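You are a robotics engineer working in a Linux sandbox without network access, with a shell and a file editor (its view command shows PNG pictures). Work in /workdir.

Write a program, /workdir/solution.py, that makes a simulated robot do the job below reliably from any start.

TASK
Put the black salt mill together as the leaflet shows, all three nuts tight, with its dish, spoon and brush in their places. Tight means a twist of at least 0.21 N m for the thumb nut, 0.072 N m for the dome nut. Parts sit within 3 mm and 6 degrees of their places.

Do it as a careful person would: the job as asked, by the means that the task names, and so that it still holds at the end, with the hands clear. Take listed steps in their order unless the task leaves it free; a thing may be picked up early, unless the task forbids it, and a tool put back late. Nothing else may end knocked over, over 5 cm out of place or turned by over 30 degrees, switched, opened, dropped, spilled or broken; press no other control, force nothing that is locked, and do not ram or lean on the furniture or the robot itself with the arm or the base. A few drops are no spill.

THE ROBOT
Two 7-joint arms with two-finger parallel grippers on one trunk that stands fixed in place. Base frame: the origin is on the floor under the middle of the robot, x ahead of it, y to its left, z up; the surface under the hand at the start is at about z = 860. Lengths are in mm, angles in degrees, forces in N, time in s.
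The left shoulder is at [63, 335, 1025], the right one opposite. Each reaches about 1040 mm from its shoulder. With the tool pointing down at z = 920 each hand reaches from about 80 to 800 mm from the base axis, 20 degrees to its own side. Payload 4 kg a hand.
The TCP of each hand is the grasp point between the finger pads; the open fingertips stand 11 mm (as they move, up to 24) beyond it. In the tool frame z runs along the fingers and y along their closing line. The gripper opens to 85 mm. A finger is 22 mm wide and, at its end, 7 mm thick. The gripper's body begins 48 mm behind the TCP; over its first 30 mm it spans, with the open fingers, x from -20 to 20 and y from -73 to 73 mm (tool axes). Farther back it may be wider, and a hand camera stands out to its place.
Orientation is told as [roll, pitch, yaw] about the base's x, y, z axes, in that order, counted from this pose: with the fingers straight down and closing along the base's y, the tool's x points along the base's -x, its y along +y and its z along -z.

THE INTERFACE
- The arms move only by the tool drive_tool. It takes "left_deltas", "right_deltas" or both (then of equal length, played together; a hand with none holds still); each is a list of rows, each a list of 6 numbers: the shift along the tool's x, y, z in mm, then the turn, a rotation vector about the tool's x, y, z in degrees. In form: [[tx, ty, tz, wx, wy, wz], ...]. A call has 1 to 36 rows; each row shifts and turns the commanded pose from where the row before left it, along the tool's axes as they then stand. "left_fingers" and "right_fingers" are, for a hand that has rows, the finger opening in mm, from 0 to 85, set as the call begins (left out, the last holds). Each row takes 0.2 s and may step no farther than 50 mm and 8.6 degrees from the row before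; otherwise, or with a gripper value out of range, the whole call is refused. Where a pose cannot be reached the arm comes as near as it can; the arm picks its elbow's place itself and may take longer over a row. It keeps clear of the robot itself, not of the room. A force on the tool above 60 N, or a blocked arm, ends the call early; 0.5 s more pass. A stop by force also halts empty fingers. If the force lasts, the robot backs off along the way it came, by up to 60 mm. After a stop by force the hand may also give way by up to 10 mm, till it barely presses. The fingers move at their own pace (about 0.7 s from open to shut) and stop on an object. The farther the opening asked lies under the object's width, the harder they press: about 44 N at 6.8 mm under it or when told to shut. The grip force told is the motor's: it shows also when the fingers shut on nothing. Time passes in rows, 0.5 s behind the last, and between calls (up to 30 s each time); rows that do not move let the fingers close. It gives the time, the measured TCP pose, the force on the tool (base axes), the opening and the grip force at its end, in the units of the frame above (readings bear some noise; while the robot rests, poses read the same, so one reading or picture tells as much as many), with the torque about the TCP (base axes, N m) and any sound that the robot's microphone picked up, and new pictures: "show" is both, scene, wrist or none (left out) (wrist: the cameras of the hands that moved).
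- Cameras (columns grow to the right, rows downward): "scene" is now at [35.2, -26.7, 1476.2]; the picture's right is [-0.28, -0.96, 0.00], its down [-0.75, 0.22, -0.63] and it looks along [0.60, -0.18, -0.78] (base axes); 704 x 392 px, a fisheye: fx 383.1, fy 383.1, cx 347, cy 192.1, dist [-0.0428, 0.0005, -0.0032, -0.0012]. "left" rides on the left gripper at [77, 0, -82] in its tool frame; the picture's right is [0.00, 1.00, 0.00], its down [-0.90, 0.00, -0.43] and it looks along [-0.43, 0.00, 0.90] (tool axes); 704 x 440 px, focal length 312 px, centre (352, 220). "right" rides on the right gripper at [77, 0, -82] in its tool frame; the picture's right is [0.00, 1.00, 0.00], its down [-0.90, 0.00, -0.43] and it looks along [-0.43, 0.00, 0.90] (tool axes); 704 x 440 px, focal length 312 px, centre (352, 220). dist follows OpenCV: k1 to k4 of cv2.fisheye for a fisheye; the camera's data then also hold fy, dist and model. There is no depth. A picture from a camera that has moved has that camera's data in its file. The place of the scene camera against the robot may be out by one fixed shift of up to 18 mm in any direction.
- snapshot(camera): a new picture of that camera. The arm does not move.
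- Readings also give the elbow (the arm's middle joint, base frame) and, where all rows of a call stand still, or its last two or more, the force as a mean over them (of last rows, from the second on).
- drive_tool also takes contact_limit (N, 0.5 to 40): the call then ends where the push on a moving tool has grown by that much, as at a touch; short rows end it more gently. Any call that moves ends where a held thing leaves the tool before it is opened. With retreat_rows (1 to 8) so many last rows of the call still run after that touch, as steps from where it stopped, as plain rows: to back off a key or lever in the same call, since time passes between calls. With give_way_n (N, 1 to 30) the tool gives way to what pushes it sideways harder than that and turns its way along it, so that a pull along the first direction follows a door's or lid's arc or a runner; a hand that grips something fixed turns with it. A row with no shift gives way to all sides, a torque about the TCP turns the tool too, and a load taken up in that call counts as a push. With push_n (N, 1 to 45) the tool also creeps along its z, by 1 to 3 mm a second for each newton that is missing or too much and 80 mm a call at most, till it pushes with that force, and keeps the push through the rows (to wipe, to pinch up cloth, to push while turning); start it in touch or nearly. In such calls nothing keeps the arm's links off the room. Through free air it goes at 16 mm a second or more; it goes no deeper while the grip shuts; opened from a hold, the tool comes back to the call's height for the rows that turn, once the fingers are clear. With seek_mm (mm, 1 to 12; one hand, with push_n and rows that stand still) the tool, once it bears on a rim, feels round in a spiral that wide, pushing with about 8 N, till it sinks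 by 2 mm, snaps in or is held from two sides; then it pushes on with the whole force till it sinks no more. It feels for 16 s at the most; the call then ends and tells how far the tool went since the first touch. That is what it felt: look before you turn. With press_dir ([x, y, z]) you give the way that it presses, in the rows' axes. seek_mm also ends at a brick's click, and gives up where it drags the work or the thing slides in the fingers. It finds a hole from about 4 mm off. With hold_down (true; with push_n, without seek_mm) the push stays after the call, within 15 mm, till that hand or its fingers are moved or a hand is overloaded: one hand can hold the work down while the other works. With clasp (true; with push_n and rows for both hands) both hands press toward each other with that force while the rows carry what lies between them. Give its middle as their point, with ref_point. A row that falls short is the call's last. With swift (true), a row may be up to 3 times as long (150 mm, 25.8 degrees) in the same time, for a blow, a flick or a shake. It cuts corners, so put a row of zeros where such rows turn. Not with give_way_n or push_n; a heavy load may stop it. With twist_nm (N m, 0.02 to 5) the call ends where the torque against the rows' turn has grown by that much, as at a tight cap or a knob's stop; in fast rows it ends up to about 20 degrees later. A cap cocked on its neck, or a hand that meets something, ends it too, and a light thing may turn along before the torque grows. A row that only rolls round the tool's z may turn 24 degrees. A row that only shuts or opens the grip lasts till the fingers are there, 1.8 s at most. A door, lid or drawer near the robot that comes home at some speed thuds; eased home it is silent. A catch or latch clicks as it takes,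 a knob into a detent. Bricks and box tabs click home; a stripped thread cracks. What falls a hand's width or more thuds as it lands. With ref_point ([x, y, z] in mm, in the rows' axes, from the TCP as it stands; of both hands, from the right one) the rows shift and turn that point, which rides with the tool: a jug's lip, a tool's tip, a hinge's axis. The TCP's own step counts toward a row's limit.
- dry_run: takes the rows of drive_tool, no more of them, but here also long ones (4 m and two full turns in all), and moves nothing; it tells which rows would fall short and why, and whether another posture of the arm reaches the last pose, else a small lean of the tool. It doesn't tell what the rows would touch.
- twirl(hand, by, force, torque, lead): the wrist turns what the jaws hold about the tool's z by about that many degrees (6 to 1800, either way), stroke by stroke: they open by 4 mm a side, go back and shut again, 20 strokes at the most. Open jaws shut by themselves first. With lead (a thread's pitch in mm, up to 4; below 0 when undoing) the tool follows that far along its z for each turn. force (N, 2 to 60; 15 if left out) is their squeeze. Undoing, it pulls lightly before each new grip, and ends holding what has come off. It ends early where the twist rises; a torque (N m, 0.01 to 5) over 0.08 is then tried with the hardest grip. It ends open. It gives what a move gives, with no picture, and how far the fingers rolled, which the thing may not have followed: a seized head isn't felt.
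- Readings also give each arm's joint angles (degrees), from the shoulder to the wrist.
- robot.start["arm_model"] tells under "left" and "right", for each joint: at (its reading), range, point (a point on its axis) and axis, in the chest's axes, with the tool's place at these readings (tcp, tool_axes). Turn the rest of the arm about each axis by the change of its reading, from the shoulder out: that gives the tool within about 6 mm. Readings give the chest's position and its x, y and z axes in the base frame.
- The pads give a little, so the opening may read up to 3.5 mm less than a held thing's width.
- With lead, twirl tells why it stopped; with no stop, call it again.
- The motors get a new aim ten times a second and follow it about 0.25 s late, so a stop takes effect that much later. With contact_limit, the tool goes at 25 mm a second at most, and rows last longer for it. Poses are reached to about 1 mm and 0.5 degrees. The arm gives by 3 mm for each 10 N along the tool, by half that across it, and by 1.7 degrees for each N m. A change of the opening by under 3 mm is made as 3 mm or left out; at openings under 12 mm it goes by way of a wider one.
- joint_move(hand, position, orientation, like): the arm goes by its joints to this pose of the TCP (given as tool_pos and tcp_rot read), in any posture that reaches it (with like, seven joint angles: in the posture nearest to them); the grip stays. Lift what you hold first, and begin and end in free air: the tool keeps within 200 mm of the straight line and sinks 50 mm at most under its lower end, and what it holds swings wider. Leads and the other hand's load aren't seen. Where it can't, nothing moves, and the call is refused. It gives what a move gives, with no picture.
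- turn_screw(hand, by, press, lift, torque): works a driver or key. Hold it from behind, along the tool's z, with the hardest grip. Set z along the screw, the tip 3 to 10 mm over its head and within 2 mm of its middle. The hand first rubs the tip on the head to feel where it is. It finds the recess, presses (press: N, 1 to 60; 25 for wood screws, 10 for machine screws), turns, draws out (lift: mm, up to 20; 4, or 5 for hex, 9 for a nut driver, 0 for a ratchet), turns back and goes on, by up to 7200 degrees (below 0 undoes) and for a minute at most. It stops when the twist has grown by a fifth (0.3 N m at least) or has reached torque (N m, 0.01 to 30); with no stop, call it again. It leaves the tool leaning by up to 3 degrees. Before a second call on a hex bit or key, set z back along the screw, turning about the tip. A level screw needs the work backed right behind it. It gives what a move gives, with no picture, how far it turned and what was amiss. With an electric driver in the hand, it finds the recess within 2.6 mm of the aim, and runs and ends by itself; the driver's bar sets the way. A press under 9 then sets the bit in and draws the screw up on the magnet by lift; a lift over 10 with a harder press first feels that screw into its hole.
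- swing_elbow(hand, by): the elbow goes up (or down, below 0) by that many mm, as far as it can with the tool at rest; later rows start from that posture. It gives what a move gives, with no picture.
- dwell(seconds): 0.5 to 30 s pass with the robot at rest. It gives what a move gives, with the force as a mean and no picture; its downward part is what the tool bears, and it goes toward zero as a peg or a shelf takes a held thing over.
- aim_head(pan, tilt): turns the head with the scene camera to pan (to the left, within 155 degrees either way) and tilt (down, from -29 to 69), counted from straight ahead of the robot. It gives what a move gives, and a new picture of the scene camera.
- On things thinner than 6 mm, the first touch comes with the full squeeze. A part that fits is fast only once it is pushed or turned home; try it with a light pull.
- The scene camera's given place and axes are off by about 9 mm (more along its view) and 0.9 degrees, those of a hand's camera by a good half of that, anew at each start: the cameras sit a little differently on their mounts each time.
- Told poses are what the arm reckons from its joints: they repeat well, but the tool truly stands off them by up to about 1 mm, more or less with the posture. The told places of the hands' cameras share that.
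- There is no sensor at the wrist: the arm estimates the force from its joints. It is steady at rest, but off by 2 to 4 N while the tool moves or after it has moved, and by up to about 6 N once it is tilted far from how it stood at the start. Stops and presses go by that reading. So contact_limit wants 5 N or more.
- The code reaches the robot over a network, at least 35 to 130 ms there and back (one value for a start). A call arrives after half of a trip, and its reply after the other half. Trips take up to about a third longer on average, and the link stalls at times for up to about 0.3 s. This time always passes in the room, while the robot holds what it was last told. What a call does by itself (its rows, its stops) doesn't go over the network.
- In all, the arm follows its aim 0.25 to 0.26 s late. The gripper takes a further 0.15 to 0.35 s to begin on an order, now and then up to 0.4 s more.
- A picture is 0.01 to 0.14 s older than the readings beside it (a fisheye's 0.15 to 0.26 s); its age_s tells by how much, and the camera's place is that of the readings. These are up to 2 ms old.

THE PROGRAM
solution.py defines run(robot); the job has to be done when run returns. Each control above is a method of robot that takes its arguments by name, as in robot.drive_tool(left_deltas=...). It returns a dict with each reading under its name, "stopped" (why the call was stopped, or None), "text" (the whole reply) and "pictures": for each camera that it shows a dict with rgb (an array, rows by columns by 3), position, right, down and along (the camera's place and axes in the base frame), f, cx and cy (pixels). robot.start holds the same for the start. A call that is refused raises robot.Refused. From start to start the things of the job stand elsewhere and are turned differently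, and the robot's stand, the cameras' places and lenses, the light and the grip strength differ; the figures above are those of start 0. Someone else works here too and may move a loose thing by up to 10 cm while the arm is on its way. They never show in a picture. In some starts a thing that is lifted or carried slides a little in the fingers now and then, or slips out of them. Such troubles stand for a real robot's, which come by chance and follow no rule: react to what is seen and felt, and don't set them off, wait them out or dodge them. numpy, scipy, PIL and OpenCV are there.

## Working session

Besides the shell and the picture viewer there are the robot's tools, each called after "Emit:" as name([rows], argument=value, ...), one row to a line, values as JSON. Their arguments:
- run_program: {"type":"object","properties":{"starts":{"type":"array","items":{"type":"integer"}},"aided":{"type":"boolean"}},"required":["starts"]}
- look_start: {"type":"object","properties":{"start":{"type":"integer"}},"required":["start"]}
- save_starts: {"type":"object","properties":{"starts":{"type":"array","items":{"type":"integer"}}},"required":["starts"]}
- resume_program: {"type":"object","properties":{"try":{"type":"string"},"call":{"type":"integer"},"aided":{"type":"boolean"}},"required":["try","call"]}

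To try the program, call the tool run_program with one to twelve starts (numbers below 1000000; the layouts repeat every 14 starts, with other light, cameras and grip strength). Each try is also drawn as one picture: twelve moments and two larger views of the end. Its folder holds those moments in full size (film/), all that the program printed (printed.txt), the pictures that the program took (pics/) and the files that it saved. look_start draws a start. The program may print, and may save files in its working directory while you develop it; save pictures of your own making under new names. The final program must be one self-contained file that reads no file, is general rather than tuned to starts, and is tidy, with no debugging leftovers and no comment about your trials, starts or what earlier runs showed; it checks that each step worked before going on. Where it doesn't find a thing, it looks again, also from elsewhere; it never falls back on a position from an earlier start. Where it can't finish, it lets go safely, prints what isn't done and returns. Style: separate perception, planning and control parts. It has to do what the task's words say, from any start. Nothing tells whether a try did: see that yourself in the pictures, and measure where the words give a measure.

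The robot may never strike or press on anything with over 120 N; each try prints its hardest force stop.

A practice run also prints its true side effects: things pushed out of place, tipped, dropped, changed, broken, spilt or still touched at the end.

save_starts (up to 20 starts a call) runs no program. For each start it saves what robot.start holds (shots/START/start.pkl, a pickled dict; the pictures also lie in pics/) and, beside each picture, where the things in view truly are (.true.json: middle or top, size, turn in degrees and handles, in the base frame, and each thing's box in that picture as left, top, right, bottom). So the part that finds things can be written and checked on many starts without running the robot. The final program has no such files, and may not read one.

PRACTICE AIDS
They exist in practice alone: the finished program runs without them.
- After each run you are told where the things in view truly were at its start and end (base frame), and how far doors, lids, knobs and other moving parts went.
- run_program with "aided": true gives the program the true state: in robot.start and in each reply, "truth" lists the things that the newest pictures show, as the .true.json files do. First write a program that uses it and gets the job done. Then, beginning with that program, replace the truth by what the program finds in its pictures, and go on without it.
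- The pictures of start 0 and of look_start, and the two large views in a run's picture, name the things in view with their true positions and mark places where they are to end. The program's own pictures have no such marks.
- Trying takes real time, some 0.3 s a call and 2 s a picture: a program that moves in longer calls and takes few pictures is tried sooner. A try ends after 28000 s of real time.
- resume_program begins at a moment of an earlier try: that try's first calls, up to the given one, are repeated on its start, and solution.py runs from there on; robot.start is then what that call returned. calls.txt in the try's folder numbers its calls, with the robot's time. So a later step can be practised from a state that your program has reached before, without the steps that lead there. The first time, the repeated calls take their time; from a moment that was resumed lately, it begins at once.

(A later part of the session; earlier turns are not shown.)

```bash
cd /workdir; cat src/70_job.py
```

```text
# =============================================================================
# The job
# =============================================================================

class Job:
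    """Builds the mill step by step. One hand works at a time, while the other waits aside."""

    TRIES = 8

    def __init__(self, robot):
        link = Link(robot)
        self.arms = {hand: Arm(link, hand) for hand in SIDE}
        self.reaches = [arm.reach for arm in self.arms.values()]
        self.bench = Bench()
        self.tight = set()

    def run(self):
        self.insist(self.survey)
        self.insist(self.clear_around_base)
        self.insist(self.draw_base_near)
        for step in LEAFLET:
            self.insist(self.mount, step)
            if step.thread:
                self.insist(self.tighten, step)
            if step.kind == "dome nut":
                self.insist(self.point_crank, -90, 50)
        self.insist(self.point_crank, 0, 4)

    def insist(self, action, *arguments):
        """Repeats an action until it has gone as planned."""
        for _ in range(self.TRIES):
            try:
                self.empty_hands()
                return action(*arguments)
            except Mishap as mishap:
                print(f"Trying again: {mishap}.")
                DEV(self, "MISHAP", mishap)
        raise Mishap("too many tries")

    # ---- getting about

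    def use(self, hand):
        """The arm of that hand, with the other one out of its way."""
        for arm in self.arms.values():
            if arm.hand != hand:
                self.park(arm)
        return self.arms[hand]

    def nearest_hand(self, point):
        return min(self.reaches, key=lambda reach: norm(point - reach.shoulder)).hand

    def park(self, arm):
        pose = parking_pose(arm.side, Bench.NOMINAL_HEIGHT)
        if norm(arm.pose.p - pose.p) > 40:
            self.travel(arm, pose)

    def travel(self, arm, goal, opening=None):
        """Goes up, over everything, and ends above the goal."""
        outline = np.vstack([gripper(width).cloud for width in {arm.opening, opening or arm.opening}])
        outline = arm.load.grasp.outline if arm.load else outline
        room = Room(self.bench)
        for last_try in (False, True):
            path = room.route(arm.reach, arm.aim, goal, outline, arm.twist, low=bool(arm.load))
            if path and arm.can_follow(thinned(path, 30)):
                break
            DEV(self, "NO ROUTE", arm.hand, bool(path), goal.p, arm.told("joint angles"), arm.link.state["text"][:300])
            if last_try:
                raise Mishap(f"the {arm.hand} hand finds no way there")
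            self.back_out(arm)
        arm.glide(path[0], step=15)
        arm.glide(*thinned(path, len(path.p) // 2 + 1)[1:], fingers=opening)

    def back_out(self, arm):
        """Rises as the reach allows and goes to wait in an easy posture."""
        risen = arm.aim
        while risen.p[2] < self.bench.table + 290:
            risen = risen.shifted(40 * Z)
            risen = arm.reach.eased(risen, risen.p)
            arm.move(risen)
        arm.relax(parking_pose(arm.side, Bench.NOMINAL_HEIGHT))

    def can_follow(self, hand, poses):
        arm = self.use(hand)
        return arm.can_follow(thinned(arm.reach.sweep(arm.aim, poses[0], twist=arm.twist), 12)[1:] + poses[1:])

    # ---- looking

    def survey(self):
        """Looks over the whole table, each time from somewhat different places."""
        views, offset = [], (0, 30, -30)[self.bench.surveys % 3]
        for hand in SIDE:
            arm = self.use(hand)
            for pose in survey_poses(arm.side, self.bench.table, offset):
                self.travel(arm, arm.reach.eased(pose, pose.p), 85)
                views.append(arm.look())
        self.bench.survey(views)
        DEV(self, "SURVEY", self.bench.table, self.bench.missing, bodies=self.bench.beside())
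        if not self.bench.base:
            raise Mishap("the base is not to be seen")

    def inspect(self, target, hand=None, twists=(-100, 0, 100)):
        """Close views of a place from several sides."""
        arm, room, views = self.use(hand or self.nearest_hand(target)), Room(self.bench), []
        for twist in sorted(twists, reverse=bool(arm.twist > 0)):
            self.travel(arm, room.viewpoint(arm.reach, target, twist), 85)
            views.append(arm.look())
        return views

    def locate(self, kind, near=None):
        """A loose part of this kind, just seen from close by."""
        for searched in (False, True):
            known = [body for body in self.bench.loose if body.kind == kind]
            for body in sorted(known, key=lambda body: not body.upright if near is None else norm(body.middle - near)):
                found = self.bench.recognise(body, self.inspect(body.middle))
                DEV(self, "LOCATE", kind, bodies=[body] + ([found] if found else []))
                if found:
                    return found
                break
            if searched:
                raise Mishap(f"the {kind} is not to be seen")
            self.survey()

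    # ---- handling

    def pick(self, body, plan):
        """Takes a loose part as planned. Returns the arm that then holds it."""
        arm, tool = self.use(plan.hand), plan.pick.tool
        DEV(self, "PLAN", body.kind, plan=plan)
        standoff = 25 * way_out(tool)
        self.travel(arm, tool.shifted(standoff), plan.pick.opening)
        for _ in range(2):
            motion, share = fit([body], [arm.look()], SHIFTING, self.bench.beside(body))
            DEV(self, "  pre", motion.p, share, body.score)
            if share < 0.2:
                raise Mishap(f"the {body.kind} is no longer where it was")
            arm.creep((motion @ tool).shifted(standoff))
        body.pose = motion @ body.pose
        arm.creep(motion @ tool)
        arm.set_fingers(plan.grasp.width - 10)
        DEV(self, "  gripped", arm.opening, plan.grasp.width, arm=arm)
        if abs(arm.opening - plan.grasp.width) > 3.5:
            arm.set_fingers(plan.pick.opening)
            raise Mishap(f"the fingers did not close on the {body.kind}")
        self.bench.loose.remove(body)
        arm.load = Load.taken(body, arm.look(), self.bench.beside())
        DEV(self, "  taken", load=arm.load, planned=plan.grasp.tool.inverse())
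        arm.glide(arm.aim.shifted(25 * Z), step=5, contact_limit=25)
        return arm

    def check_load(self, arm, view):
        """Takes note if the part has slid in the fingers. Returns whether it has."""
        slid = arm.load.update(view, self.bench.mill)
        DEV(self, "  load", slid, load=arm.load)
        if slid:
            print(f"The {arm.load.kind} slid in the fingers.")
        return slid

    def release(self, arm, opening):
        """Lets go and rises. Returns the part as the fingers left it."""
        arm.move(Pose((*arm.aim.p[:2], max(arm.aim.p[2], arm.pose.p[2])), arm.aim.R))
        body, arm.load = Body(arm.load.kind, arm.pose @ arm.load.hold), None
        arm.set_fingers(opening)
        arm.move(arm.aim.shifted(20 * way_out(arm.aim)), step=6)
        return body

    def set_down(self, arm, target, stance):
        """Puts the held part on the table or a board."""
        self.travel(arm, stance.tool.shifted(15 * Z))
        self.check_load(arm, arm.look())
        tool = arm.load.tool_for(target, stance.tool)
        arm.glide(Pose((*tool.p[:2], arm.aim.p[2]), tool.R))
        arm.feel(tool.shifted(-5 * Z))
        DEV(self, "  set down", arm.pose.p - tool.p, arm=arm)
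        body = self.release(arm, stance.opening)
        self.bench.loose.insert(0, stood_up(body, self.bench.ground) or body)

    def empty_hands(self):
        """Puts down what a hand still holds."""
        for arm in self.arms.values():
            if arm.load:
                held = Body(arm.load.kind, arm.pose @ arm.load.hold)
                stance = Planner(self.bench, held, [arm.reach], self.can_follow).anywhere(arm.load.grasp)
                if not stance:
                    raise Mishap(f"there is no place to put the {held.kind}")
                self.set_down(arm, stance.tool @ arm.load.hold, stance)

    def move_aside(self, body):
        """Puts a part on a free spot, upright if it can. Returns it as it is then seen."""
        plan = Planner(self.bench, body, self.reaches, self.can_follow).aside()
        if not plan:
            raise Mishap(f"the {body.kind} cannot be taken as it lies")
        self.set_down(self.pick(body, plan), plan.target, plan.place)
        return self.locate(body.kind, plan.target.p)

    def clear_around_base(self):
        """Tipped parts next to the base are stood up elsewhere while there is still room around them."""
        for body in list(self.bench.loose):
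            if not body.upright and body.kind not in UTENSILS and norm(body.middle - self.bench.base.pose.p) < 170:
                self.move_aside(self.locate(body.kind, body.middle))

    def draw_base_near(self):
        """Draws the base by its brass ring to where all three nuts can be turned from above."""
        self.look_at_mill(self.bench.base.pose.p)
        shift = base_shift(self.bench, self.reaches)
        DEV(self, "SHIFT", shift)
        if shift is not None:
            middle = self.bench.base.pose((0, 0, PLATE_TOP))
            arm = self.use(self.nearest_hand(middle))
            tool = min((Pose(middle + (fingertip(RING_WIDTH) + 1.2) * Z, facing(heading(shift) + side * 90))
                        for side in (-1, 1)), key=arm.reach.strain)
            self.travel(arm, arm.reach.eased(tool.shifted(90 * Z), tool.p + 70 * Z), RING_WIDTH + 7)
            arm.creep(tool)
            arm.set_fingers(RING_WIDTH - 4)
            DEV(self, "  ring", arm=arm)
            arm.move(tool.shifted(shift), step=4, contact_limit=35)
            self.bench.move_mill(Pose((arm.pose.p - tool.p) * (1, 1, 0)))
            DEV(self, "  drawn", arm=arm)
            arm.set_fingers(RING_WIDTH + 10)
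            arm.move(arm.aim.shifted(20 * Z), step=6)
            self.look_at_mill(self.bench.base.pose.p)

    # ---- mounting

    def look_at_mill(self, target, hand=None, others=()):
        """Views of a place on the mill, after making sure where the mill stands."""
        views = self.inspect(target, hand, (-70, 70))
        share = self.bench.track_mill(views, others)
        DEV(self, "  mill", share, bodies=[self.bench.base])
        if share < MILL_IN_PLACE:
            self.survey()
            raise Mishap("the mill is no longer where it was")
        return views

    def mount(self, step):
        """Brings a part to its seat."""
        body = self.locate(step.kind)
        for _ in range(5):
            plan = Planner(self.bench, body, self.reaches, self.can_follow).to_seat(self.bench.seats(step))
            if plan:
                break
            body = self.move_aside(body)
        else:
            raise Mishap(f"the {step.kind} cannot be brought to the mill")
        within = self.bench.seat(step).inverse() @ plan.target
        arm = self.pick(body, plan)
        self.travel(arm, plan.place.tool.shifted((step.entry + 15) * Z))
        for height in (step.entry + 5, step.entry + 3):
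            view = arm.look()
            self.check_load(arm, view)
            share = self.bench.track_mill([view], [Body(step.kind, view.tool @ arm.load.hold)])
            DEV(self, "  hover", share, bodies=[self.bench.base], arm=arm)
            if share < MILL_IN_PLACE:
                self.empty_hands()
                self.look_at_mill(self.bench.seat(step).p)
                raise Mishap("the mill did not show under the hand")
            tool = arm.load.tool_for(self.bench.seat(step) @ within, plan.place.tool)
            arm.glide(Pose((*tool.p[:2], arm.aim.p[2]), tool.R), step=10)
            arm.creep(tool.shifted(height * Z))
        self.insert(arm, step, tool)
        self.confirm(step, self.release(arm, plan.place.opening), arm.hand)

    def insert(self, arm, step, tool):
        """Lowers the held part into its seat, and feels for the way in where it catches."""
        def height():
            return arm.pose.p[2] - tool.p[2] - (step.thread.run if step.thread else 0)

        for radius in (2.5, 2.5, 4, None):
            arm.feel(Pose((*arm.aim.p[:2], tool.p[2] - 4), arm.aim.R), 6)
            DEV(self, "  down", height(), arm.pose.p - tool.p, arm=arm)
            if height() < 2.5 or not radius:
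                break
            arm.press_down(seek_mm=radius)
            DEV(self, "  seek", height(), arm.pose.p - tool.p, arm=arm)
            for angle in (12, -24, 42, -60, 78, -96) if step.kind == "crank" else ():
                if 2.5 < height() < 12:
                    arm.press_down(arm.aim.turned(turn(angle * Z), (arm.aim @ arm.load.hold).p))
                    DEV(self, "  wiggle", angle, height(), arm.pose.p - tool.p, arm=arm)
            if height() < 2.5:
                break
        if height() > max(step.entry / 2, 2.5):
            arm.glide(arm.aim.shifted(10 * Z), step=4)
            raise Mishap(f"the {step.kind} did not go in")

    def confirm(self, step, body, hand):
        """Makes sure by looking that a part sits in its place."""
        self.bench.loose.append(body)
        views = self.look_at_mill(body.middle, hand)
        self.bench.loose.remove(body)
        seated = self.bench.seated(step, body, views)
        DEV(self, "CONFIRM", step.kind, seated, bodies=self.bench.mill[-1:])
        if not seated:
            raise Mishap(f"the {step.kind} does not sit in its place")

    # ---- nuts

    def reach_nut(self, step):
        """Brings open fingers around a nut from above. Returns the arm and the pose for the nut run home."""
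        foot = self.bench.seat(step).p
        arm = self.arms[hand_for_nut(self.reaches, step.kind, foot).hand]
        home = over_nut(step.kind, foot, arm.reach.yaw_for(foot, 0))
        tool = home.shifted((self.bench.mounted[step].pose.p[2] - foot[2]) * Z)
        self.travel(arm, arm.reach.eased(tool.shifted(50 * Z), tool.p + 30 * Z), PINCHES[step.kind][0].width + 16)
        before = self.bench.base.pose
        if self.bench.track_mill([arm.look()]) < MILL_IN_PLACE:
            raise Mishap("the mill did not show under the hand")
        motion = self.bench.base.pose @ before.inverse()
        arm.creep(motion @ tool)
        return arm, motion @ home

    def block_crank(self, arm, turning):
        """Holds the shut fingers in the crank's way."""
        for tool in crank_stops(self.bench, arm.reach, turning)[:25]:
            outside = tool.shifted(-50 * tool.z)
            if self.can_follow(arm.hand, [outside.shifted(50 * Z), outside, tool]):
                self.travel(arm, outside, 0)
                arm.creep(outside)
                arm.creep(tool)
                DEV(self, "  block", tool.p, tool.z, tool.x, arm=arm)
                return
        raise Mishap("no hand can hold the crank")

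    def tighten(self, step):
        """Runs a nut down until it takes its torque, twice over, and sees that it is home."""
        foot = self.bench.seat(step).p
        hand = hand_for_nut(self.reaches, step.kind, foot).hand
        helpers = [arm for arm in self.arms.values() if arm.hand != hand and step.guide == "shaft"]
        for helper in helpers:
            self.block_crank(helper, over_nut(step.kind, foot, 0))
        if not helpers:
            self.use(hand)
        arm, home = self.reach_nut(step)
        stops, thread = 0, step.thread
        for _ in range(8):
            reply = arm.twirl(60 if stops else 1800, force=thread.squeeze, torque=thread.torque, lead=thread.pitch)
            DEV(self, "  twirl", arm.pose.p - home.p, reply.get("fingers rolled"), arm=arm)
            stops = stops + 1 if "rose to the torque" in str(reply["stopped"]) else 0
            arm.move(Pose((*home.p[:2], max(arm.aim.p[2], home.p[2])), swing(arm.aim.z, -Z) @ arm.aim.R))
            if stops == 2:
                break
        self.leave_nut(arm)
        for helper in helpers:
            helper.move(helper.aim.shifted(-50 * helper.aim.z), step=8)
        views = self.look_at_mill(foot, hand) if not helpers else self.look_at_crank(hand)
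        seated = self.bench.seated(step, self.bench.mounted[step], views, home=True)
        DEV(self, "TIGHT", stops, seated, bodies=[self.bench.mounted[step]])
        if stops < 2 or not seated:
            raise Mishap(f"the {step.kind} is not tight yet")
        self.tight.add(step)

    def leave_nut(self, arm):
        risen = arm.aim.shifted(40 * Z)
        arm.move(arm.reach.eased(risen, risen.p - 20 * Z), step=8)

    def look_at_crank(self, hand):
        views = self.inspect(self.bench.part("crank").pose.p, hand, (-70, 70))
        self.bench.track_crank(views)
        share = self.bench.track_mill(views)
        DEV(self, "  crank", share, bodies=[self.bench.part("crank")])
        return views

    def point_crank(self, bearing, leeway):
        """Turns the crank, by the tight dome nut, to a bearing on the mill."""
        step = next(step for step in LEAFLET if step.kind == "dome nut")
        for _ in range(4):
            wrong = wrap(heading(self.bench.part("crank").pose.x) - heading(self.bench.base.pose.x) - bearing)
            DEV(self, "POINT", bearing, wrong)
            if abs(wrong) < leeway:
                return
            self.use(hand_for_nut(self.reaches, step.kind, self.bench.seat(step).p).hand)
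            arm, _ = self.reach_nut(step)
            arm.twirl(wrong if abs(wrong) > 6 else wrong + 360, force=step.thread.squeeze)
            self.leave_nut(arm)
            self.look_at_crank(arm.hand)
        raise Mishap("the crank does not point the right way")

    def finish(self):
        """Lets go of everything, takes the hands aside and tells what is not done."""
        self.empty_hands()
        for arm in self.arms.values():
            self.park(arm)
        undone = [f"{step.kind} not mounted" for step in LEAFLET if step not in self.bench.mounted]
        undone += [f"{step.kind} not tight" for step in self.bench.mounted if step.thread and step not in self.tight]
        print("Not done: " + ", ".join(undone) + "." if undone else "The mill is put together.")


def run(robot):
    job = Job(robot)
    try:
        job.run()
    except Mishap as mishap:
        print(f"Giving up: {mishap}.")
    job.finish()
```

```bash
cd /workdir; cat src/00_head.py src/10_geometry.py src/22_parts.py src/25_gripper.py
```

```text
"""Puts the black salt mill together as its leaflet shows.

The file has five parts: geometry and shapes, perception, planning, control,
and the job that ties them together. Lengths are in mm, angles in degrees.
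"""

import itertools
from collections import Counter
from dataclasses import dataclass, field
from functools import cached_property, lru_cache

import cv2
import numpy as np
from scipy import ndimage
from scipy.spatial import cKDTree
from scipy.spatial.transform import Rotation

# =============================================================================
# Geometry
# =============================================================================

X, Y, Z = np.eye(3)
SIDE = {"left": 1, "right": -1}
FINGERS_DOWN = np.diag([-1.0, 1.0, -1.0])


def sin(angle):
    return np.sin(np.radians(angle))


def cos(angle):
    return np.cos(np.radians(angle))


def norm(vectors):
    return np.linalg.norm(vectors, axis=-1)


def unit(vectors):
    vectors = np.asarray(vectors, float)
    return vectors / np.maximum(norm(vectors), 1e-9)[..., None]


def dot(a, b):
    return (a * b).sum(-1)


def wrap(angle, period=360.0):
    return (angle + period / 2) % period - period / 2


def heading(vector):
    return np.degrees(np.arctan2(vector[1], vector[0]))


def level(angle):
    """The horizontal unit vector with this heading."""
    return np.array([cos(angle), sin(angle), 0.0])


def angle_between(a, b):
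    return np.degrees(np.arccos(np.clip(dot(unit(a), unit(b)), -1, 1)))


def turn(rotation_vector):
    return cv2.Rodrigues(np.radians(np.asarray(rotation_vector, float)))[0]


def turn_vector(matrix):
    return Rotation.from_matrix(matrix).as_rotvec(degrees=True)


def swing(a, b):
    """The smallest rotation that takes direction a to direction b."""
    axis = np.cross(a, b)
    if norm(axis) < 1e-9:
        axis = np.cross(a, X if abs(a[0]) < 0.9 else Y)
    return turn(unit(axis) * angle_between(a, b))


def facing(yaw, lean=0.0, toward=0.0):
    """The tool's axes for a yaw, with the fingers leaning toward a heading."""
    return turn(lean * level(toward - 90)) @ turn(yaw * Z) @ FINGERS_DOWN


def grid(*axes):
    return np.stack(np.meshgrid(*axes, indexing="ij"), -1).reshape(-1, len(axes)).astype(float)


class Pose:
    """A rigid placement: rotation R, then shift p. It may also be a stack of them."""

    def __init__(self, p=(0, 0, 0), R=None):
        self.p = np.array(p, float)
        self.R = np.eye(3) if R is None else R

    def __matmul__(self, other):
        return Pose((self.R @ other.p[..., None])[..., 0] + self.p, self.R @ other.R)

    def __getitem__(self, index):
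        return Pose(self.p[index], self.R[index])

    def __call__(self, points):
        return np.asarray(points) @ self.R.swapaxes(-1, -2) + (self.p if self.p.ndim == 1 else self.p[:, None])

    def local(self, points):
        return (np.asarray(points) - self.p) @ self.R

    def inverse(self):
        return Pose(-self.p @ self.R, self.R.T)

    def shifted(self, shift):
        return Pose(self.p + shift, self.R)

    def turned(self, R, about):
        return Pose(R @ (self.p - about) + about, R @ self.R)

    @property
    def x(self):
        return self.R[..., 0]

    @property
    def y(self):
        return self.R[..., 1]

    @property
    def z(self):
        return self.R[..., 2]


def stack(poses):
    return Pose([pose.p for pose in poses], np.array([pose.R for pose in poses]))


PLATE_TOP, RING_WIDTH, STUD_X, CUP_X, CUP_Y, CRANK_ARM = 14.0, 67.4, 68.0, 45.0, 54.0, 57.0

SHAPES = {
    "board": Shape(Block(PALE, (-145, -120, 0), (145, 120, 18)), step=6),
    "base": Shape(
        Block(BLACK, (-95, -50, 0), (95, 68, PLATE_TOP), bevel=1),
        tube(BRASS, RING_WIDTH / 2, 29.8, PLATE_TOP, 18.5),
        *[tube(STEEL, 3.7, 0, PLATE_TOP, 95, (side * STUD_X, 0)) for side in (-1, 1)],
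        *[tube(BRASS, 10, 6.3, PLATE_TOP, 32.5, (side * CUP_X, CUP_Y)) for side in (-1, 1)],
        step=3, period=360),
    "dish": Shape(
        Lathe(GLASS, [(0, 0), (28.6, 0), (28.6, 34.5), (25.2, 34.5), (25.2, 4), (0, 4)]), step=2.5),
    "pillar": Shape(tube(WALNUT, 11.3, 4.5, 0, 52), reversible=True),
    "bridge": Shape(
        Block(WALNUT, (-85, -27, 0), (85, 27, 12),
              [tube(WALNUT, radius, 0, 0, 12, (x, 0)) for radius, x in ((16.6, 0), (4.5, -STUD_X), (4.5, STUD_X))]),
        step=2.5, period=180, reversible=True),
    "thumb nut": Shape(Lathe(BRASS, [(4, 0), (8.5, 0), (8.5, 4.3), (14.7, 4.3), (14.7, 14), (4, 14)]), step=1.6),
    "burr ring": Shape(Lathe(STEEL, [(10.5, 0), (15.7, 0), (15.7, 12), (21, 12), (21, 20), (10.5, 20)])),
    "shaft": Shape(
        Lathe(STEEL, [(0, 0), (10, 0), (10, 15.5), (13.9, 15.5), (13.9, 18.4), (4.8, 31.5), (4.8, 74), (0, 74)]),
        Block(STEEL, (-3.1, -3.1, 74), (3.1, 3.1, 83.5)), tube(STEEL, 2.4, 0, 83.5, 94.3),
        step=1.6, period=90, sunk=12),
    "hopper": Shape(
        tube(GLASS, 24.9, 21.5, 0, 46), tube(BRASS, 25.3, 24.9, 0, 6.5), tube(BRASS, 25.3, 24.9, 39.5, 46),
        step=2.5, reversible=True),
    "cover": Shape(Lathe(WALNUT, [(5.1, 0), (21, 0), (21, 7.2), (26.8, 7.2), (26.8, 17), (5.1, 17)])),
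    "spacer": Shape(tube(BRASS, 9.7, 5.4, 0, 9.8), step=1.4, reversible=True),
    "crank": Shape(
        Block(BLACK, (-9, -9, 0), (9, 9, 10), [Block(BLACK, (-3.4, -3.4, -0.1), (3.4, 3.4, 10.1))]),
        Block(BLACK, (9, -6.2, 1), (63.8, 6.2, 8.8), bevel=0.4), tube(STEEL, 2.7, 0, 8.8, 27.7, (CRANK_ARM, 0)),
        step=1.6, period=360),
    "grip": Shape(
        Lathe(WALNUT, [(3.5, 0), (7.7, 0), (7.7, 18.8), (10.8, 20.3), (11.7, 22.7), (11.7, 28.8), (10.4, 31),
                       (7, 33.2), (0, 33.2), (0, 22), (3.5, 22)]), step=1.6),
    "dome nut": Shape(
        Lathe(BRASS, [(3, 0), (10.7, 0), (10.7, 12), (9.1, 14.8), (7, 17.4), (4, 18.8), (0, 19.3), (0, 12),
                      (3, 12)]), step=1.4),
    "spoon": Shape(
        Lathe(WALNUT, [(0, 0), (6, 0), (5.9, 30), (5.2, 57), (3.5, 59), (0, 59)]), tube(STEEL, 2, 0, 59, 71),
        Warped(Lathe(STEEL, [(0, 0), (12.5, 0), (8, 3), (0, 4.3)]),
               [(1, 0, 0), (0, 0, 1), (0, -1.44, 0)], (0, -1.2, 88.3)), period=360, sunk=14),
    "brush": Shape(
        Lathe(WALNUT, [(0, 0), (6, 0), (5.6, 55), (4, 59), (0, 59)]),
        Lathe(BRASS, [(0, 59), (5.2, 59), (6.5, 72), (0, 72)]),
        Lathe(PALE, [(0, 72), (6, 72), (8.8, 88), (8.7, 95), (5.5, 99), (0, 99)]), sunk=14),
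}


@dataclass(eq=False)
class Body:
    """A thing of a known shape at a place."""

    kind: str
    pose: Pose
    score: float = 0.0

    @property
    def shape(self):
        return SHAPES[self.kind]

    @property
    def middle(self):
        return self.pose(self.shape.middle)

    @property
    def cloud(self):
        return self.pose(self.shape.cloud)

    @property
    def tilt(self):
        return angle_between(self.pose.z, Z)

    @property
    def upright(self):
        return abs(wrap(self.tilt, 180 if self.shape.reversible else 360)) < 2.5


def by_score(body):
    return body.score


def clouds(bodies):
    return np.vstack([np.zeros((0, 3)), *(body.cloud for body in bodies)])


def moved(bodies, motion):
    return [Body(body.kind, motion @ body.pose, body.score) for body in bodies]


@dataclass(frozen=True)
class Thread:
    """How a nut goes on: its pitch, how far it has to run down, and the squeeze and twist for it."""

    pitch: float
    run: float
    squeeze: float
    torque: float


@dataclass(frozen=True)
class Step:
    """A part's seat in the frame of the part that guides it, and from how far above the two engage."""

    kind: str
    guide: str
    seat: tuple
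    entry: float
    thread: Thread = None


LEAFLET = (
    Step("dish", "base", (0, 0, PLATE_TOP), 5),
    *[Step("pillar", "base", (side * STUD_X, 0, PLATE_TOP), 82) for side in (-1, 1)],
    Step("bridge", "base", (0, 0, 66), 30),
    *[Step("thumb nut", "base", (side * STUD_X, 0, 78), 18, Thread(1.25, 7.5, 25, 0.34)) for side in (-1, 1)],
    Step("burr ring", "bridge", (0, 0, 0), 12),
    Step("shaft", "burr ring", (0, 0, 5), 15),
    Step("hopper", "burr ring", (0, 0, 12), 20),
    Step("cover", "shaft", (0, 0, 46), 49),
    Step("spacer", "shaft", (0, 0, 63), 32),
    Step("crank", "shaft", (0, 0, 73.5), 22),
    Step("grip", "crank", (CRANK_ARM, 0, 9.5), 19),
    Step("dome nut", "shaft", (0, 0, 84), 11, Thread(0.8, 4, 15, 0.13)),
    Step("spoon", "base", (-CUP_X, CUP_Y, PLATE_TOP), 19),
    Step("brush", "base", (CUP_X, CUP_Y, PLATE_TOP), 19),
)


def fingertip(opening):
    """How far the fingertips stand beyond the TCP: the fingers swing on 57 mm links."""
    return np.sqrt(57.15 ** 2 - (opening / 2 - 5.5) ** 2) - 32.55


class Gripper:
    """The hand at one opening, as boxes in the tool's frame."""

    HALF_PAD = 11.0

    def __init__(self, opening):
        gap, tip = opening / 2, fingertip(opening)
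        finger = [((-11, gap, tip - 20), (11, gap + 7.5, tip)),
                  ((-11, gap, tip - 38), (11, gap + 10, tip - 20)),
                  ((-19.5, gap + 1, tip - 53), (19.5, gap + 30, tip - 38)),
                  ((-19.5, 0.6 * gap + 1, tip - 68), (19.5, gap + 32, tip - 53)),
                  ((-20, 0.3 * gap + 3, -78), (20, 62 + 0.26 * gap, tip - 62))]
        mirrored = [((x0, -y1, z0), (x1, -y0, z1)) for (x0, y0, z0), (x1, y1, z1) in finger]
        palm = [((-20, -40, -78), (20, 40, -48))]
        rest = [((-38, -42, -145), (38, 42, -72)),
                ((-47, -47, -350), (47, 47, -140)),
                ((30, -18, -125), (108, 18, -68)),
                ((30, -48, -180), (80, 48, -135))]
        low, high = np.array(finger + mirrored + palm + rest, float).transpose(1, 0, 2)
        self.middles, self.halves = (low + high) / 2, (high - low) / 2
        self.in_view = slice(0, len(finger + mirrored + palm))
        self.berths = np.interp(high[:, 2], (-70, tip - 20), (3, 0))

    def corners(self, margin=0.0):
        return self.middles[:, None] + (self.halves[:, None] + margin) * grid(*[(-1, 1)] * 3)

    def finger_corners(self, margin):
        return self.corners(margin)[self.in_view]

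    @cached_property
    def cloud(self):
        return np.vstack([Block(BLACK, middle - half + 2, middle + half - 2).skin(min(0.6 * max(half), 22))[:, :3]
                          for middle, half in zip(self.middles, self.halves)])

    def touches(self, points, margin):
        """Whether one of the points (in the tool's frame) is within a margin of the hand."""
        return (np.abs(points[:, None] - self.middles) < self.halves + self.berths[:, None] + margin).all(-1).any()

    def clearance(self, points, way):
        """How near the hand comes to the points as it leaves along a way between the pads (all in the tool's frame).

        The second figure takes what lies right under the hand less seriously.
        """
        side = self.middles[:, 1] >= 0
        axes = np.c_[np.cross(Y, way), Y, -np.copysign(X, way), -np.copysign(Z, way)]
        middles = np.float32(self.middles[side] @ axes)
        halves = np.float32(self.halves[side] @ np.abs(axes) + self.berths[side, None])
        points = np.float32(points[np.abs(points[:, 1]) < 85] @ axes)
        points[:, 1] = np.abs(points[:, 1])
        gaps = np.ascontiguousarray(points.T)[:, None] - middles.T[..., None]
        gaps[:2] = np.abs(gaps[:2])
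        gaps -= halves.T[..., None]
        gaps = gaps[:, gaps.max(0) < 5].T
        return gaps.max(1).min(initial=5), (gaps - 3 * way @ axes).max(1).min(initial=5)

    def hides(self, points, eye, margin=0.7):
        """Which points the fingers hide from the eye (all in the tool's frame)."""
        enter, leave = box_span(eye - self.middles[self.in_view], (points - eye)[:, None],
                                self.halves[self.in_view] + margin)
        return ((enter < leave) & (enter < 1) & (leave > 0)).any(1)


@lru_cache(maxsize=None)
def _gripper(half_millimetres):
    return Gripper(half_millimetres / 2)


def gripper(opening):
    return _gripper(round(2 * opening))
```

```bash
cd /workdir; cat src/34_fit.py src/39_bench.py src/60_arm.py
```

```text
# =============================================================================
# Perception: fitting a shape's outline to pictures
# =============================================================================

def in_sight(view, points, others):
    """Which points the view shows, behind neither the fingers nor other bodies."""
    eye = view.pose.p
    seen = view.frames(view.project(points), 4)
    seen &= ~gripper(view.opening).hides(view.tool.local(points), view.tool.local(eye))
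    if seen.any():
        middle = points.mean(0)
        extent, ray = norm(points - middle).max(), unit(middle - eye)
        for other in others:
            if norm(np.cross(other.middle - eye, ray)) < extent + other.shape.radius:
                seen &= ~other.shape.hides(other.pose.local(points - 1.5 * ray), other.pose.local(eye))
    return seen


class Trace:
    """The picture edges that lie across the outline of some bodies in one view."""

    def __init__(self, bodies, view, others, pivot, reach):
        points, tangents, weights = [], [], []
        for body in bodies:
            edges, rim = body.shape.outline(body.pose.local(view.pose.p))
            at = body.pose(edges[:, :3])
            seen = in_sight(view, at, [b for b in (*bodies, *others) if b is not body])
            points.append(at[seen])
            tangents.append(edges[seen, 3:6] @ body.pose.R.T)
            weights.append(np.where(rim[seen], 1.0, 0.5) * body.shape.step)
        self.points, self.weights = np.vstack(points), np.concatenate(weights)
        local = view.pose.local(self.points)
        self.pixels = view.project(self.points)
        along = view.project(self.points + np.vstack(tangents)) - self.pixels
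        self.weights *= norm(along)
        across = unit(along[:, ::-1] * [-1, 1])
        pull = np.c_[across, -dot(across, local[:, :2]) / local[:, 2]] * view.focal / local[:, 2:]
        pull = pull @ view.pose.R.T
        self.slopes = np.c_[pull, np.radians(np.cross(self.points - pivot, pull))]
        self.offsets, self.strengths = view.edges_across(self.pixels, across, reach)


def stiffness(shift, spin, axes=np.eye(3)):
    """How firmly a pose is known, from its leeway along and about three axes."""
    both = np.kron(np.eye(2), axes)
    return both @ np.diag(np.r_[np.broadcast_to(shift, 3), np.broadcast_to(spin, 3)] ** -2.0) @ both.T


FREE = stiffness(20, 30)
STANDING = stiffness((20, 20, 0.15), (0.1, 0.1, 30))
SLIDING = stiffness((20, 20, 0.003), (0.003, 0.003, 30))
SHIFTING = stiffness((3, 3, 0.003), 0.003)
WIDE = (5.0, 3.0, 1.5, 0.8)


def fit(bodies, views, prior=FREE, others=(), blurs=(3.0, 1.5, 0.8)):
    """Moves the bodies as one until their outline lies on the pictures' edges.

    Returns the motion and the share of the outline that has then found an edge.
    """
    pivot, x = bodies[0].middle, np.zeros(6)
    motion, share = Pose(), 0.0
    for blur in blurs if views else ():
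        traces = [Trace(moved(bodies, motion), view, others, pivot + x[:3], round(2.5 * blur + 1)) for view in views]
        slopes, offsets, strengths, weights = (np.concatenate([getattr(t, name) for t in traces])
                                               for name in ("slopes", "offsets", "strengths", "weights"))
        if weights.sum() < 15:
            return motion, 0.0
        step = np.zeros(6)
        for _ in range(8):
            gaps = offsets - (slopes @ step)[:, None]
            votes = strengths * np.exp(-0.5 * (gaps / blur) ** 2)
            share = votes.max(1) @ weights / weights.sum()
            votes *= (0.3 * weights / (votes.sum(1) + 0.2) / blur ** 2)[:, None]
            step += np.linalg.solve((slopes.T * votes.sum(1)) @ slopes + prior,
                                    slopes.T @ dot(votes, gaps) - prior @ (x + step))
        motion = motion.turned(turn(step[3:]), pivot + x[:3]).shifted(step[:3])
        x += step
    return motion, share


def refit(body, views, prior=FREE, others=(), blurs=(3.0, 1.5, 0.8)):
    motion, share = fit([body], views, prior, others, blurs)
    return Body(body.kind, motion @ body.pose, share)


# =============================================================================
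# Perception: all that is known of the table
# =============================================================================

# The share of its outline that has to show for the mill to count as seen.
MILL_IN_PLACE = 0.3


class Bench:
    """The table with its boards, the loose parts, and the mill as far as it is built."""

    NOMINAL_HEIGHT = 860.0

    def __init__(self):
        self.table = self.NOMINAL_HEIGHT
        self.top = self.plain = np.ones(Chart.SIZE, bool)
        self.walls = np.zeros((0, 3))
        self.boards, self.loose = [], []
        self.base, self.mounted = None, {}
        self.surveys = 0

    @property
    def mill(self):
        return [self.base, *self.mounted.values()] if self.base else []

    @property
    def ground(self):
        return Ground(self.table, self.boards + self.mill[:1])

    @property
    def missing(self):
        """The kinds of the parts that are neither mounted nor found."""
        needed = Counter(step.kind for step in LEAFLET if step not in self.mounted)
        return list((needed - Counter(body.kind for body in self.loose)).elements())

    def part(self, kind):
        return next(body for body in self.mill if body.kind == kind)

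    def beside(self, *bodies):
        return [other for other in self.boards + self.mill + self.loose if other not in bodies]

    def seat(self, step):
        return self.part(step.guide).pose @ Pose(step.seat)

    def seats(self, step):
        """The seat in each turn that fits; the shaft's square takes the crank four ways."""
        return [self.seat(step) @ Pose(R=turn(angle * Z)) for angle in range(0, 360, 90 if step.kind == "crank" else 360)]

    def survey(self, views):
        """Maps everything anew from views all over the table."""
        self.surveys += 1
        matches = match_features(views)
        calibrate(views, matches)
        points = triangulate(views, matches)
        for leeway in (40, 8, 3):
            self.table = np.median(points[np.abs(points[:, 2] - self.table) < leeway, 2])
        self.walls = find_walls(points, self.table)
        self.boards = find_slabs(views, "board", self.table, (0, 0, 1), 2)
        self._find_base(views)
        scan = Scan(views, self.ground)
        behind = np.maximum.accumulate(Chart.distance_to(self.walls) < 3)
        self.top = scan.table_top() & ~behind & (Chart.points(0)[..., 0] < 880)
        self.plain = (scan.chart(lambda view: view.busy, 0) < 40) & (np.abs(Chart.points(0)[..., 1]) < 600)
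        self.loose = []
        for seeds, lenience in ((24, 1.0), (60, 0.75)):
            region = (Chart.depth(self.top) > 7) & (scan.ground.surface <= len(self.boards))
            self.loose += scan.find(self.missing, region, self.mill + self.loose, seeds, lenience)

    def _find_base(self, views):
        riders = moved(self.mill[1:], self.base.pose.inverse()) if self.base else []
        for base in find_slabs(views, "base", self.table, (-1, 0, 0), 1, riders):
            self.base = self.base or base
            if base.score > self.track_mill(nearest_views(views, self.base.middle, 8)):
                self.move_mill(base.pose @ self.base.pose.inverse())

    def move_mill(self, motion):
        for body in self.mill:
            body.pose = motion @ body.pose

    def track_mill(self, views, others=()):
        """Follows small shifts of the mill. Returns the share of its outline that the views show there."""
        motion, share = fit(self.mill, views, SLIDING, [*others, *self.loose])
        if share > MILL_IN_PLACE:
            self.move_mill(motion)
        return share

    def track_crank(self, views):
        """Finds how far the shaft has turned, with the crank and its grip."""
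        rotor = [body for body in self.mill if body.kind in ("crank", "grip")]
        axis, fits = self.part("shaft").pose.p, []
        others = self.beside(*rotor)
        for angle in range(0, 360, 10):
            spin = Pose().turned(turn(angle * Z), axis)
            motion, share = fit(moved(rotor, spin), views, stiffness((3, 3, 1.5), (2, 2, 5)), others)
            fits.append((share, motion @ spin))
        motion = max(fits, key=lambda pair: pair[0])[1]
        for body in rotor:
            body.pose = motion @ body.pose
        shaft = self.part("shaft")
        shaft.pose = Pose(axis, turn(heading(self.part("crank").pose.x) * Z))

    def seated(self, step, body, views, home=False):
        """Whether the views show a part, last known as this body, in its seat. If so it is part of the mill."""
        seat = self.seat(step).shifted(step.thread.run * Z if step.thread and not home else 0)
        if not is_round(step.kind) or step.kind == "shaft":
            seat = seat @ Pose(R=turn((heading(body.pose.x) - heading(seat.x)) * Z))
        others = self.beside(body)
        free = refit(Body(step.kind, seat), views, stiffness(2, 4), others)
        miss, lean = seat.local(free.middle) - free.shape.middle, angle_between(free.pose.z, seat.z)
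        DEV(None, "  seated", free.score, miss, lean)
        if free.score < 0.2 or norm(miss) > 3 or lean > 7:
            return False
        upright = refit(Body(step.kind, seat), views, SLIDING, others)
        self.mounted[step] = free if step.kind in ("crank", "grip") else upright
        return True

    def recognise(self, body, views):
        """A loose part as close views show it, or None if it is not there."""
        scan, others = Scan(views, self.ground), self.beside(body)
        rivals = next(group for group in LOOKALIKES if body.kind in group)
        fits = {kind: scan.candidates(kind, [body.middle], others, 6) for kind in rivals
                if kind == body.kind or kind in self.missing}
        fits[body.kind].append(settle(body, views, scan.ground, others))
        best = max(itertools.chain(*fits.values()), key=by_score)
        self.loose.remove(body)
        if best.score > LEAST_SCORE[best.kind]:
            self.loose.append(best)
        return best if best in self.loose and best.kind == body.kind else None


@dataclass
class Load:
    """A part between the fingers: its pose in the tool's frame, and that pose as the hand's camera makes it out."""

    kind: str
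    width: float
    hold: Pose
    seen: Pose

    @classmethod
    def taken(cls, body, view, others):
        """The load from a view of the part, gripped but still at its place."""
        prior = stiffness((2, 2, 0.1), (0.2, 0.2, 2)) if body.upright else stiffness((2, 2, 0.7), 2)
        body = refit(body, [view], prior, others)
        seen = refit(body, [view], cls._between_pads(view), others)
        return cls(body.kind, view.opening, view.tool.inverse() @ body.pose, view.tool.inverse() @ seen.pose)

    @staticmethod
    def _between_pads(view):
        return stiffness((5, 0.1, 5), (0.1, 6, 0.1), view.tool.R)

    @property
    def grasp(self):
        return Grasp(self.kind, self.hold.inverse(), self.width)

    def update(self, view, others):
        """Follows a slide in the fingers. Returns whether there was one."""
        fits = [refit(Body(self.kind, view.tool @ self.seen.shifted(shift)), [view], self._between_pads(view), others)
                for shift in (0 * Z, 4 * Z, 8 * Z, 4 * X, -4 * X)]
        best = max(fits, key=lambda body: body.score * (1.15 if body is fits[0] else 1))
        seen, cloud = view.tool.inverse() @ best.pose, SHAPES[self.kind].cloud
        DEV(None, "  slide", [b.score for b in fits], (seen(cloud) - self.seen(cloud)).mean(0), turn_vector(seen.R @ self.seen.R.T)[1], norm(view.project(view.tool(seen(cloud))) - view.project(view.tool(self.seen(cloud)))).mean())
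        if norm(view.project(view.tool(seen(cloud))) - view.project(view.tool(self.seen(cloud)))).mean() < 2:
            return False
        self.hold, self.seen = seen @ self.seen.inverse() @ self.hold, seen
        return True

    def tool_for(self, target, planned):
        """The tool's pose that puts the part at a target, turned as planned if the part is round."""
        tool = target @ self.hold.inverse()
        if is_round(self.kind):
            tool = tool.turned(turn(dot(turn_vector(planned.R @ tool.R.T), target.z) * target.z), target.p)
        return tool


# =============================================================================
# Control
# =============================================================================

STILL = [0.0] * 6


class Mishap(Exception):
    """Something went other than planned."""


class Link:
    """The robot, and what it told last."""

    def __init__(self, robot):
        self.robot = robot
        self.state = dict(robot.start)

    def call(self, name, **arguments):
        try:
            reply = getattr(self.robot, name)(**arguments)
        except self.robot.Refused as refusal:
            raise Mishap(f"{name} was refused: {refusal}") from refusal
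        self.state.update(reply)
        return reply


class Arm:
    """One arm with its gripper and camera."""

    RELAXED_JOINTS = (-60, 22, -60, 85, 20, 90, 40)

    def __init__(self, link, hand):
        self.link, self.hand, self.side = link, hand, SIDE[hand]
        self.reach = Reach(link.state, hand)
        self.lens = Lens(self.reading.inverse() @ told_pose(self._picture()))
        self.aim = self.pose
        self.load = None

    def told(self, name):
        return self.link.state[f"{self.hand}_{name}"]

    @property
    def reading(self):
        axes = Rotation.from_euler("xyz", self.told("tcp_rot"), degrees=True).as_matrix()
        return Pose(self.told("tool_pos"), axes @ FINGERS_DOWN)

    @property
    def pose(self):
        return self.reading.shifted(self.lens.reading_bias)

    @property
    def aim(self):
        """The commanded pose, from which the next rows count."""
        return self._aim.shifted(self.lens.reading_bias)

    @aim.setter
    def aim(self, pose):
        self._aim = pose.shifted(-self.lens.reading_bias)

    @property
    def opening(self):
        return self.told("opening")

    @property
    def twist(self):
        angles = self.told("joint angles")
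        reckoned, read = self.reach.twist(self.aim), -self.side * (angles[4] + angles[6])
        return read + wrap(reckoned - read)

    def _picture(self):
        return self.link.call("snapshot", camera=self.hand)["pictures"][self.hand]

    def look(self):
        return View(self._picture(), self.hand, self.reading, self.opening, self.lens)

    def drive(self, rows, fingers=None, **options):
        """Plays the rows, in as many calls as it takes. Returns why it stopped early, or None."""
        if fingers is not None:
            options[f"{self.hand}_fingers"] = float(np.clip(fingers, 0, 85))
        for first in range(0, len(rows), 36):
            options[f"{self.hand}_deltas"] = rows[first:first + 36]
            stopped = self.link.call("drive_tool", **options)["stopped"]
            if self.load and (self.opening < self.load.width - 4 or "left the tool" in str(stopped)):
                self.aim, kind, self.load = self.pose, self.load.kind, None
                raise Mishap(f"the {kind} slipped out of the fingers")
            if stopped:
                return stopped
        return None

    def rows_to(self, goals, step, spin):
        rows, here = [], self.aim
        for goal in goals:
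            shift, rotation = goal.p - here.p, turn_vector(here.R.T @ goal.R)
            count = int(max(norm(shift) / step, norm(rotation) / spin)) + 1
            rows += [(np.r_[shift @ here.R @ turn(rotation * k / count), rotation] / count).tolist()
                     for k in range(count)]
            here = goal
        return rows

    def can_follow(self, goals):
        rows = self.rows_to(goals, 1000, 180)
        try:
            return "every row is in reach" in self.link.call("dry_run", **{f"{self.hand}_deltas": rows})["text"]
        except Mishap:
            return False

    def move(self, *goals, step=45.0, **options):
        """Goes through the goals in straight lines. Returns why it stopped early, or None."""
        start, goal = self.aim, goals[-1]
        stopped = self.drive(self.rows_to(goals, step, 8.4) + [STILL], **options)
        if "on the row's line" in str(stopped):
            way = unit(goal.p - start.p)
            goal = goal.shifted(dot(self.pose.p - goal.p, way) * way)
        elif stopped:
            goal = self.pose
        off = norm(self.pose.p - goal.p) + norm(turn_vector(self.pose.R @ goal.R.T))
        self.aim = goal if off < (5 if "contact_limit" in options else 2) and "push_n" not in options else self.pose
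        return stopped

    def glide(self, *goals, **options):
        """A move through free air."""
        stopped = self.move(*goals, **options)
        if stopped or norm(self.pose.p - goals[-1].p) > 8:
            raise Mishap(f"the {self.hand} hand did not get there: {stopped or 'out of reach'}")

    def feel(self, goal, limit=7.0):
        """Goes slowly until it touches something. Returns whether it did."""
        return bool(self.move(goal, step=max(2.0, norm(goal.p - self.aim.p) / 30), contact_limit=limit))

    def creep(self, goal):
        """Goes slowly, close to things but without touching them."""
        self.glide(goal, step=5, contact_limit=10)

    def set_fingers(self, opening):
        self.drive([STILL] * 2, fingers=opening)

    def press_down(self, *goals, **options):
        """Moves, or stays, while it presses lightly downward."""
        return self.move(*goals or [self.aim] * 2, push_n=6, press_dir=(-Z @ self.aim.R).tolist(), **options)

    def twirl(self, angle, **options):
        reply = self.link.call("twirl", hand=self.hand, by=float(angle), **options)
        self.aim = self.pose
        return reply

    def relax(self, pose):
        """Goes to a pose in free air by the joints, which leaves the arm in an easy posture."""
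        turns = Rotation.from_matrix(pose.R @ FINGERS_DOWN).as_euler("xyz", degrees=True)
        self.link.call("joint_move", hand=self.hand, position=pose.p.tolist(), orientation=turns.tolist(),
                       like=list(self.RELAXED_JOINTS))
        self.aim = self.pose
```

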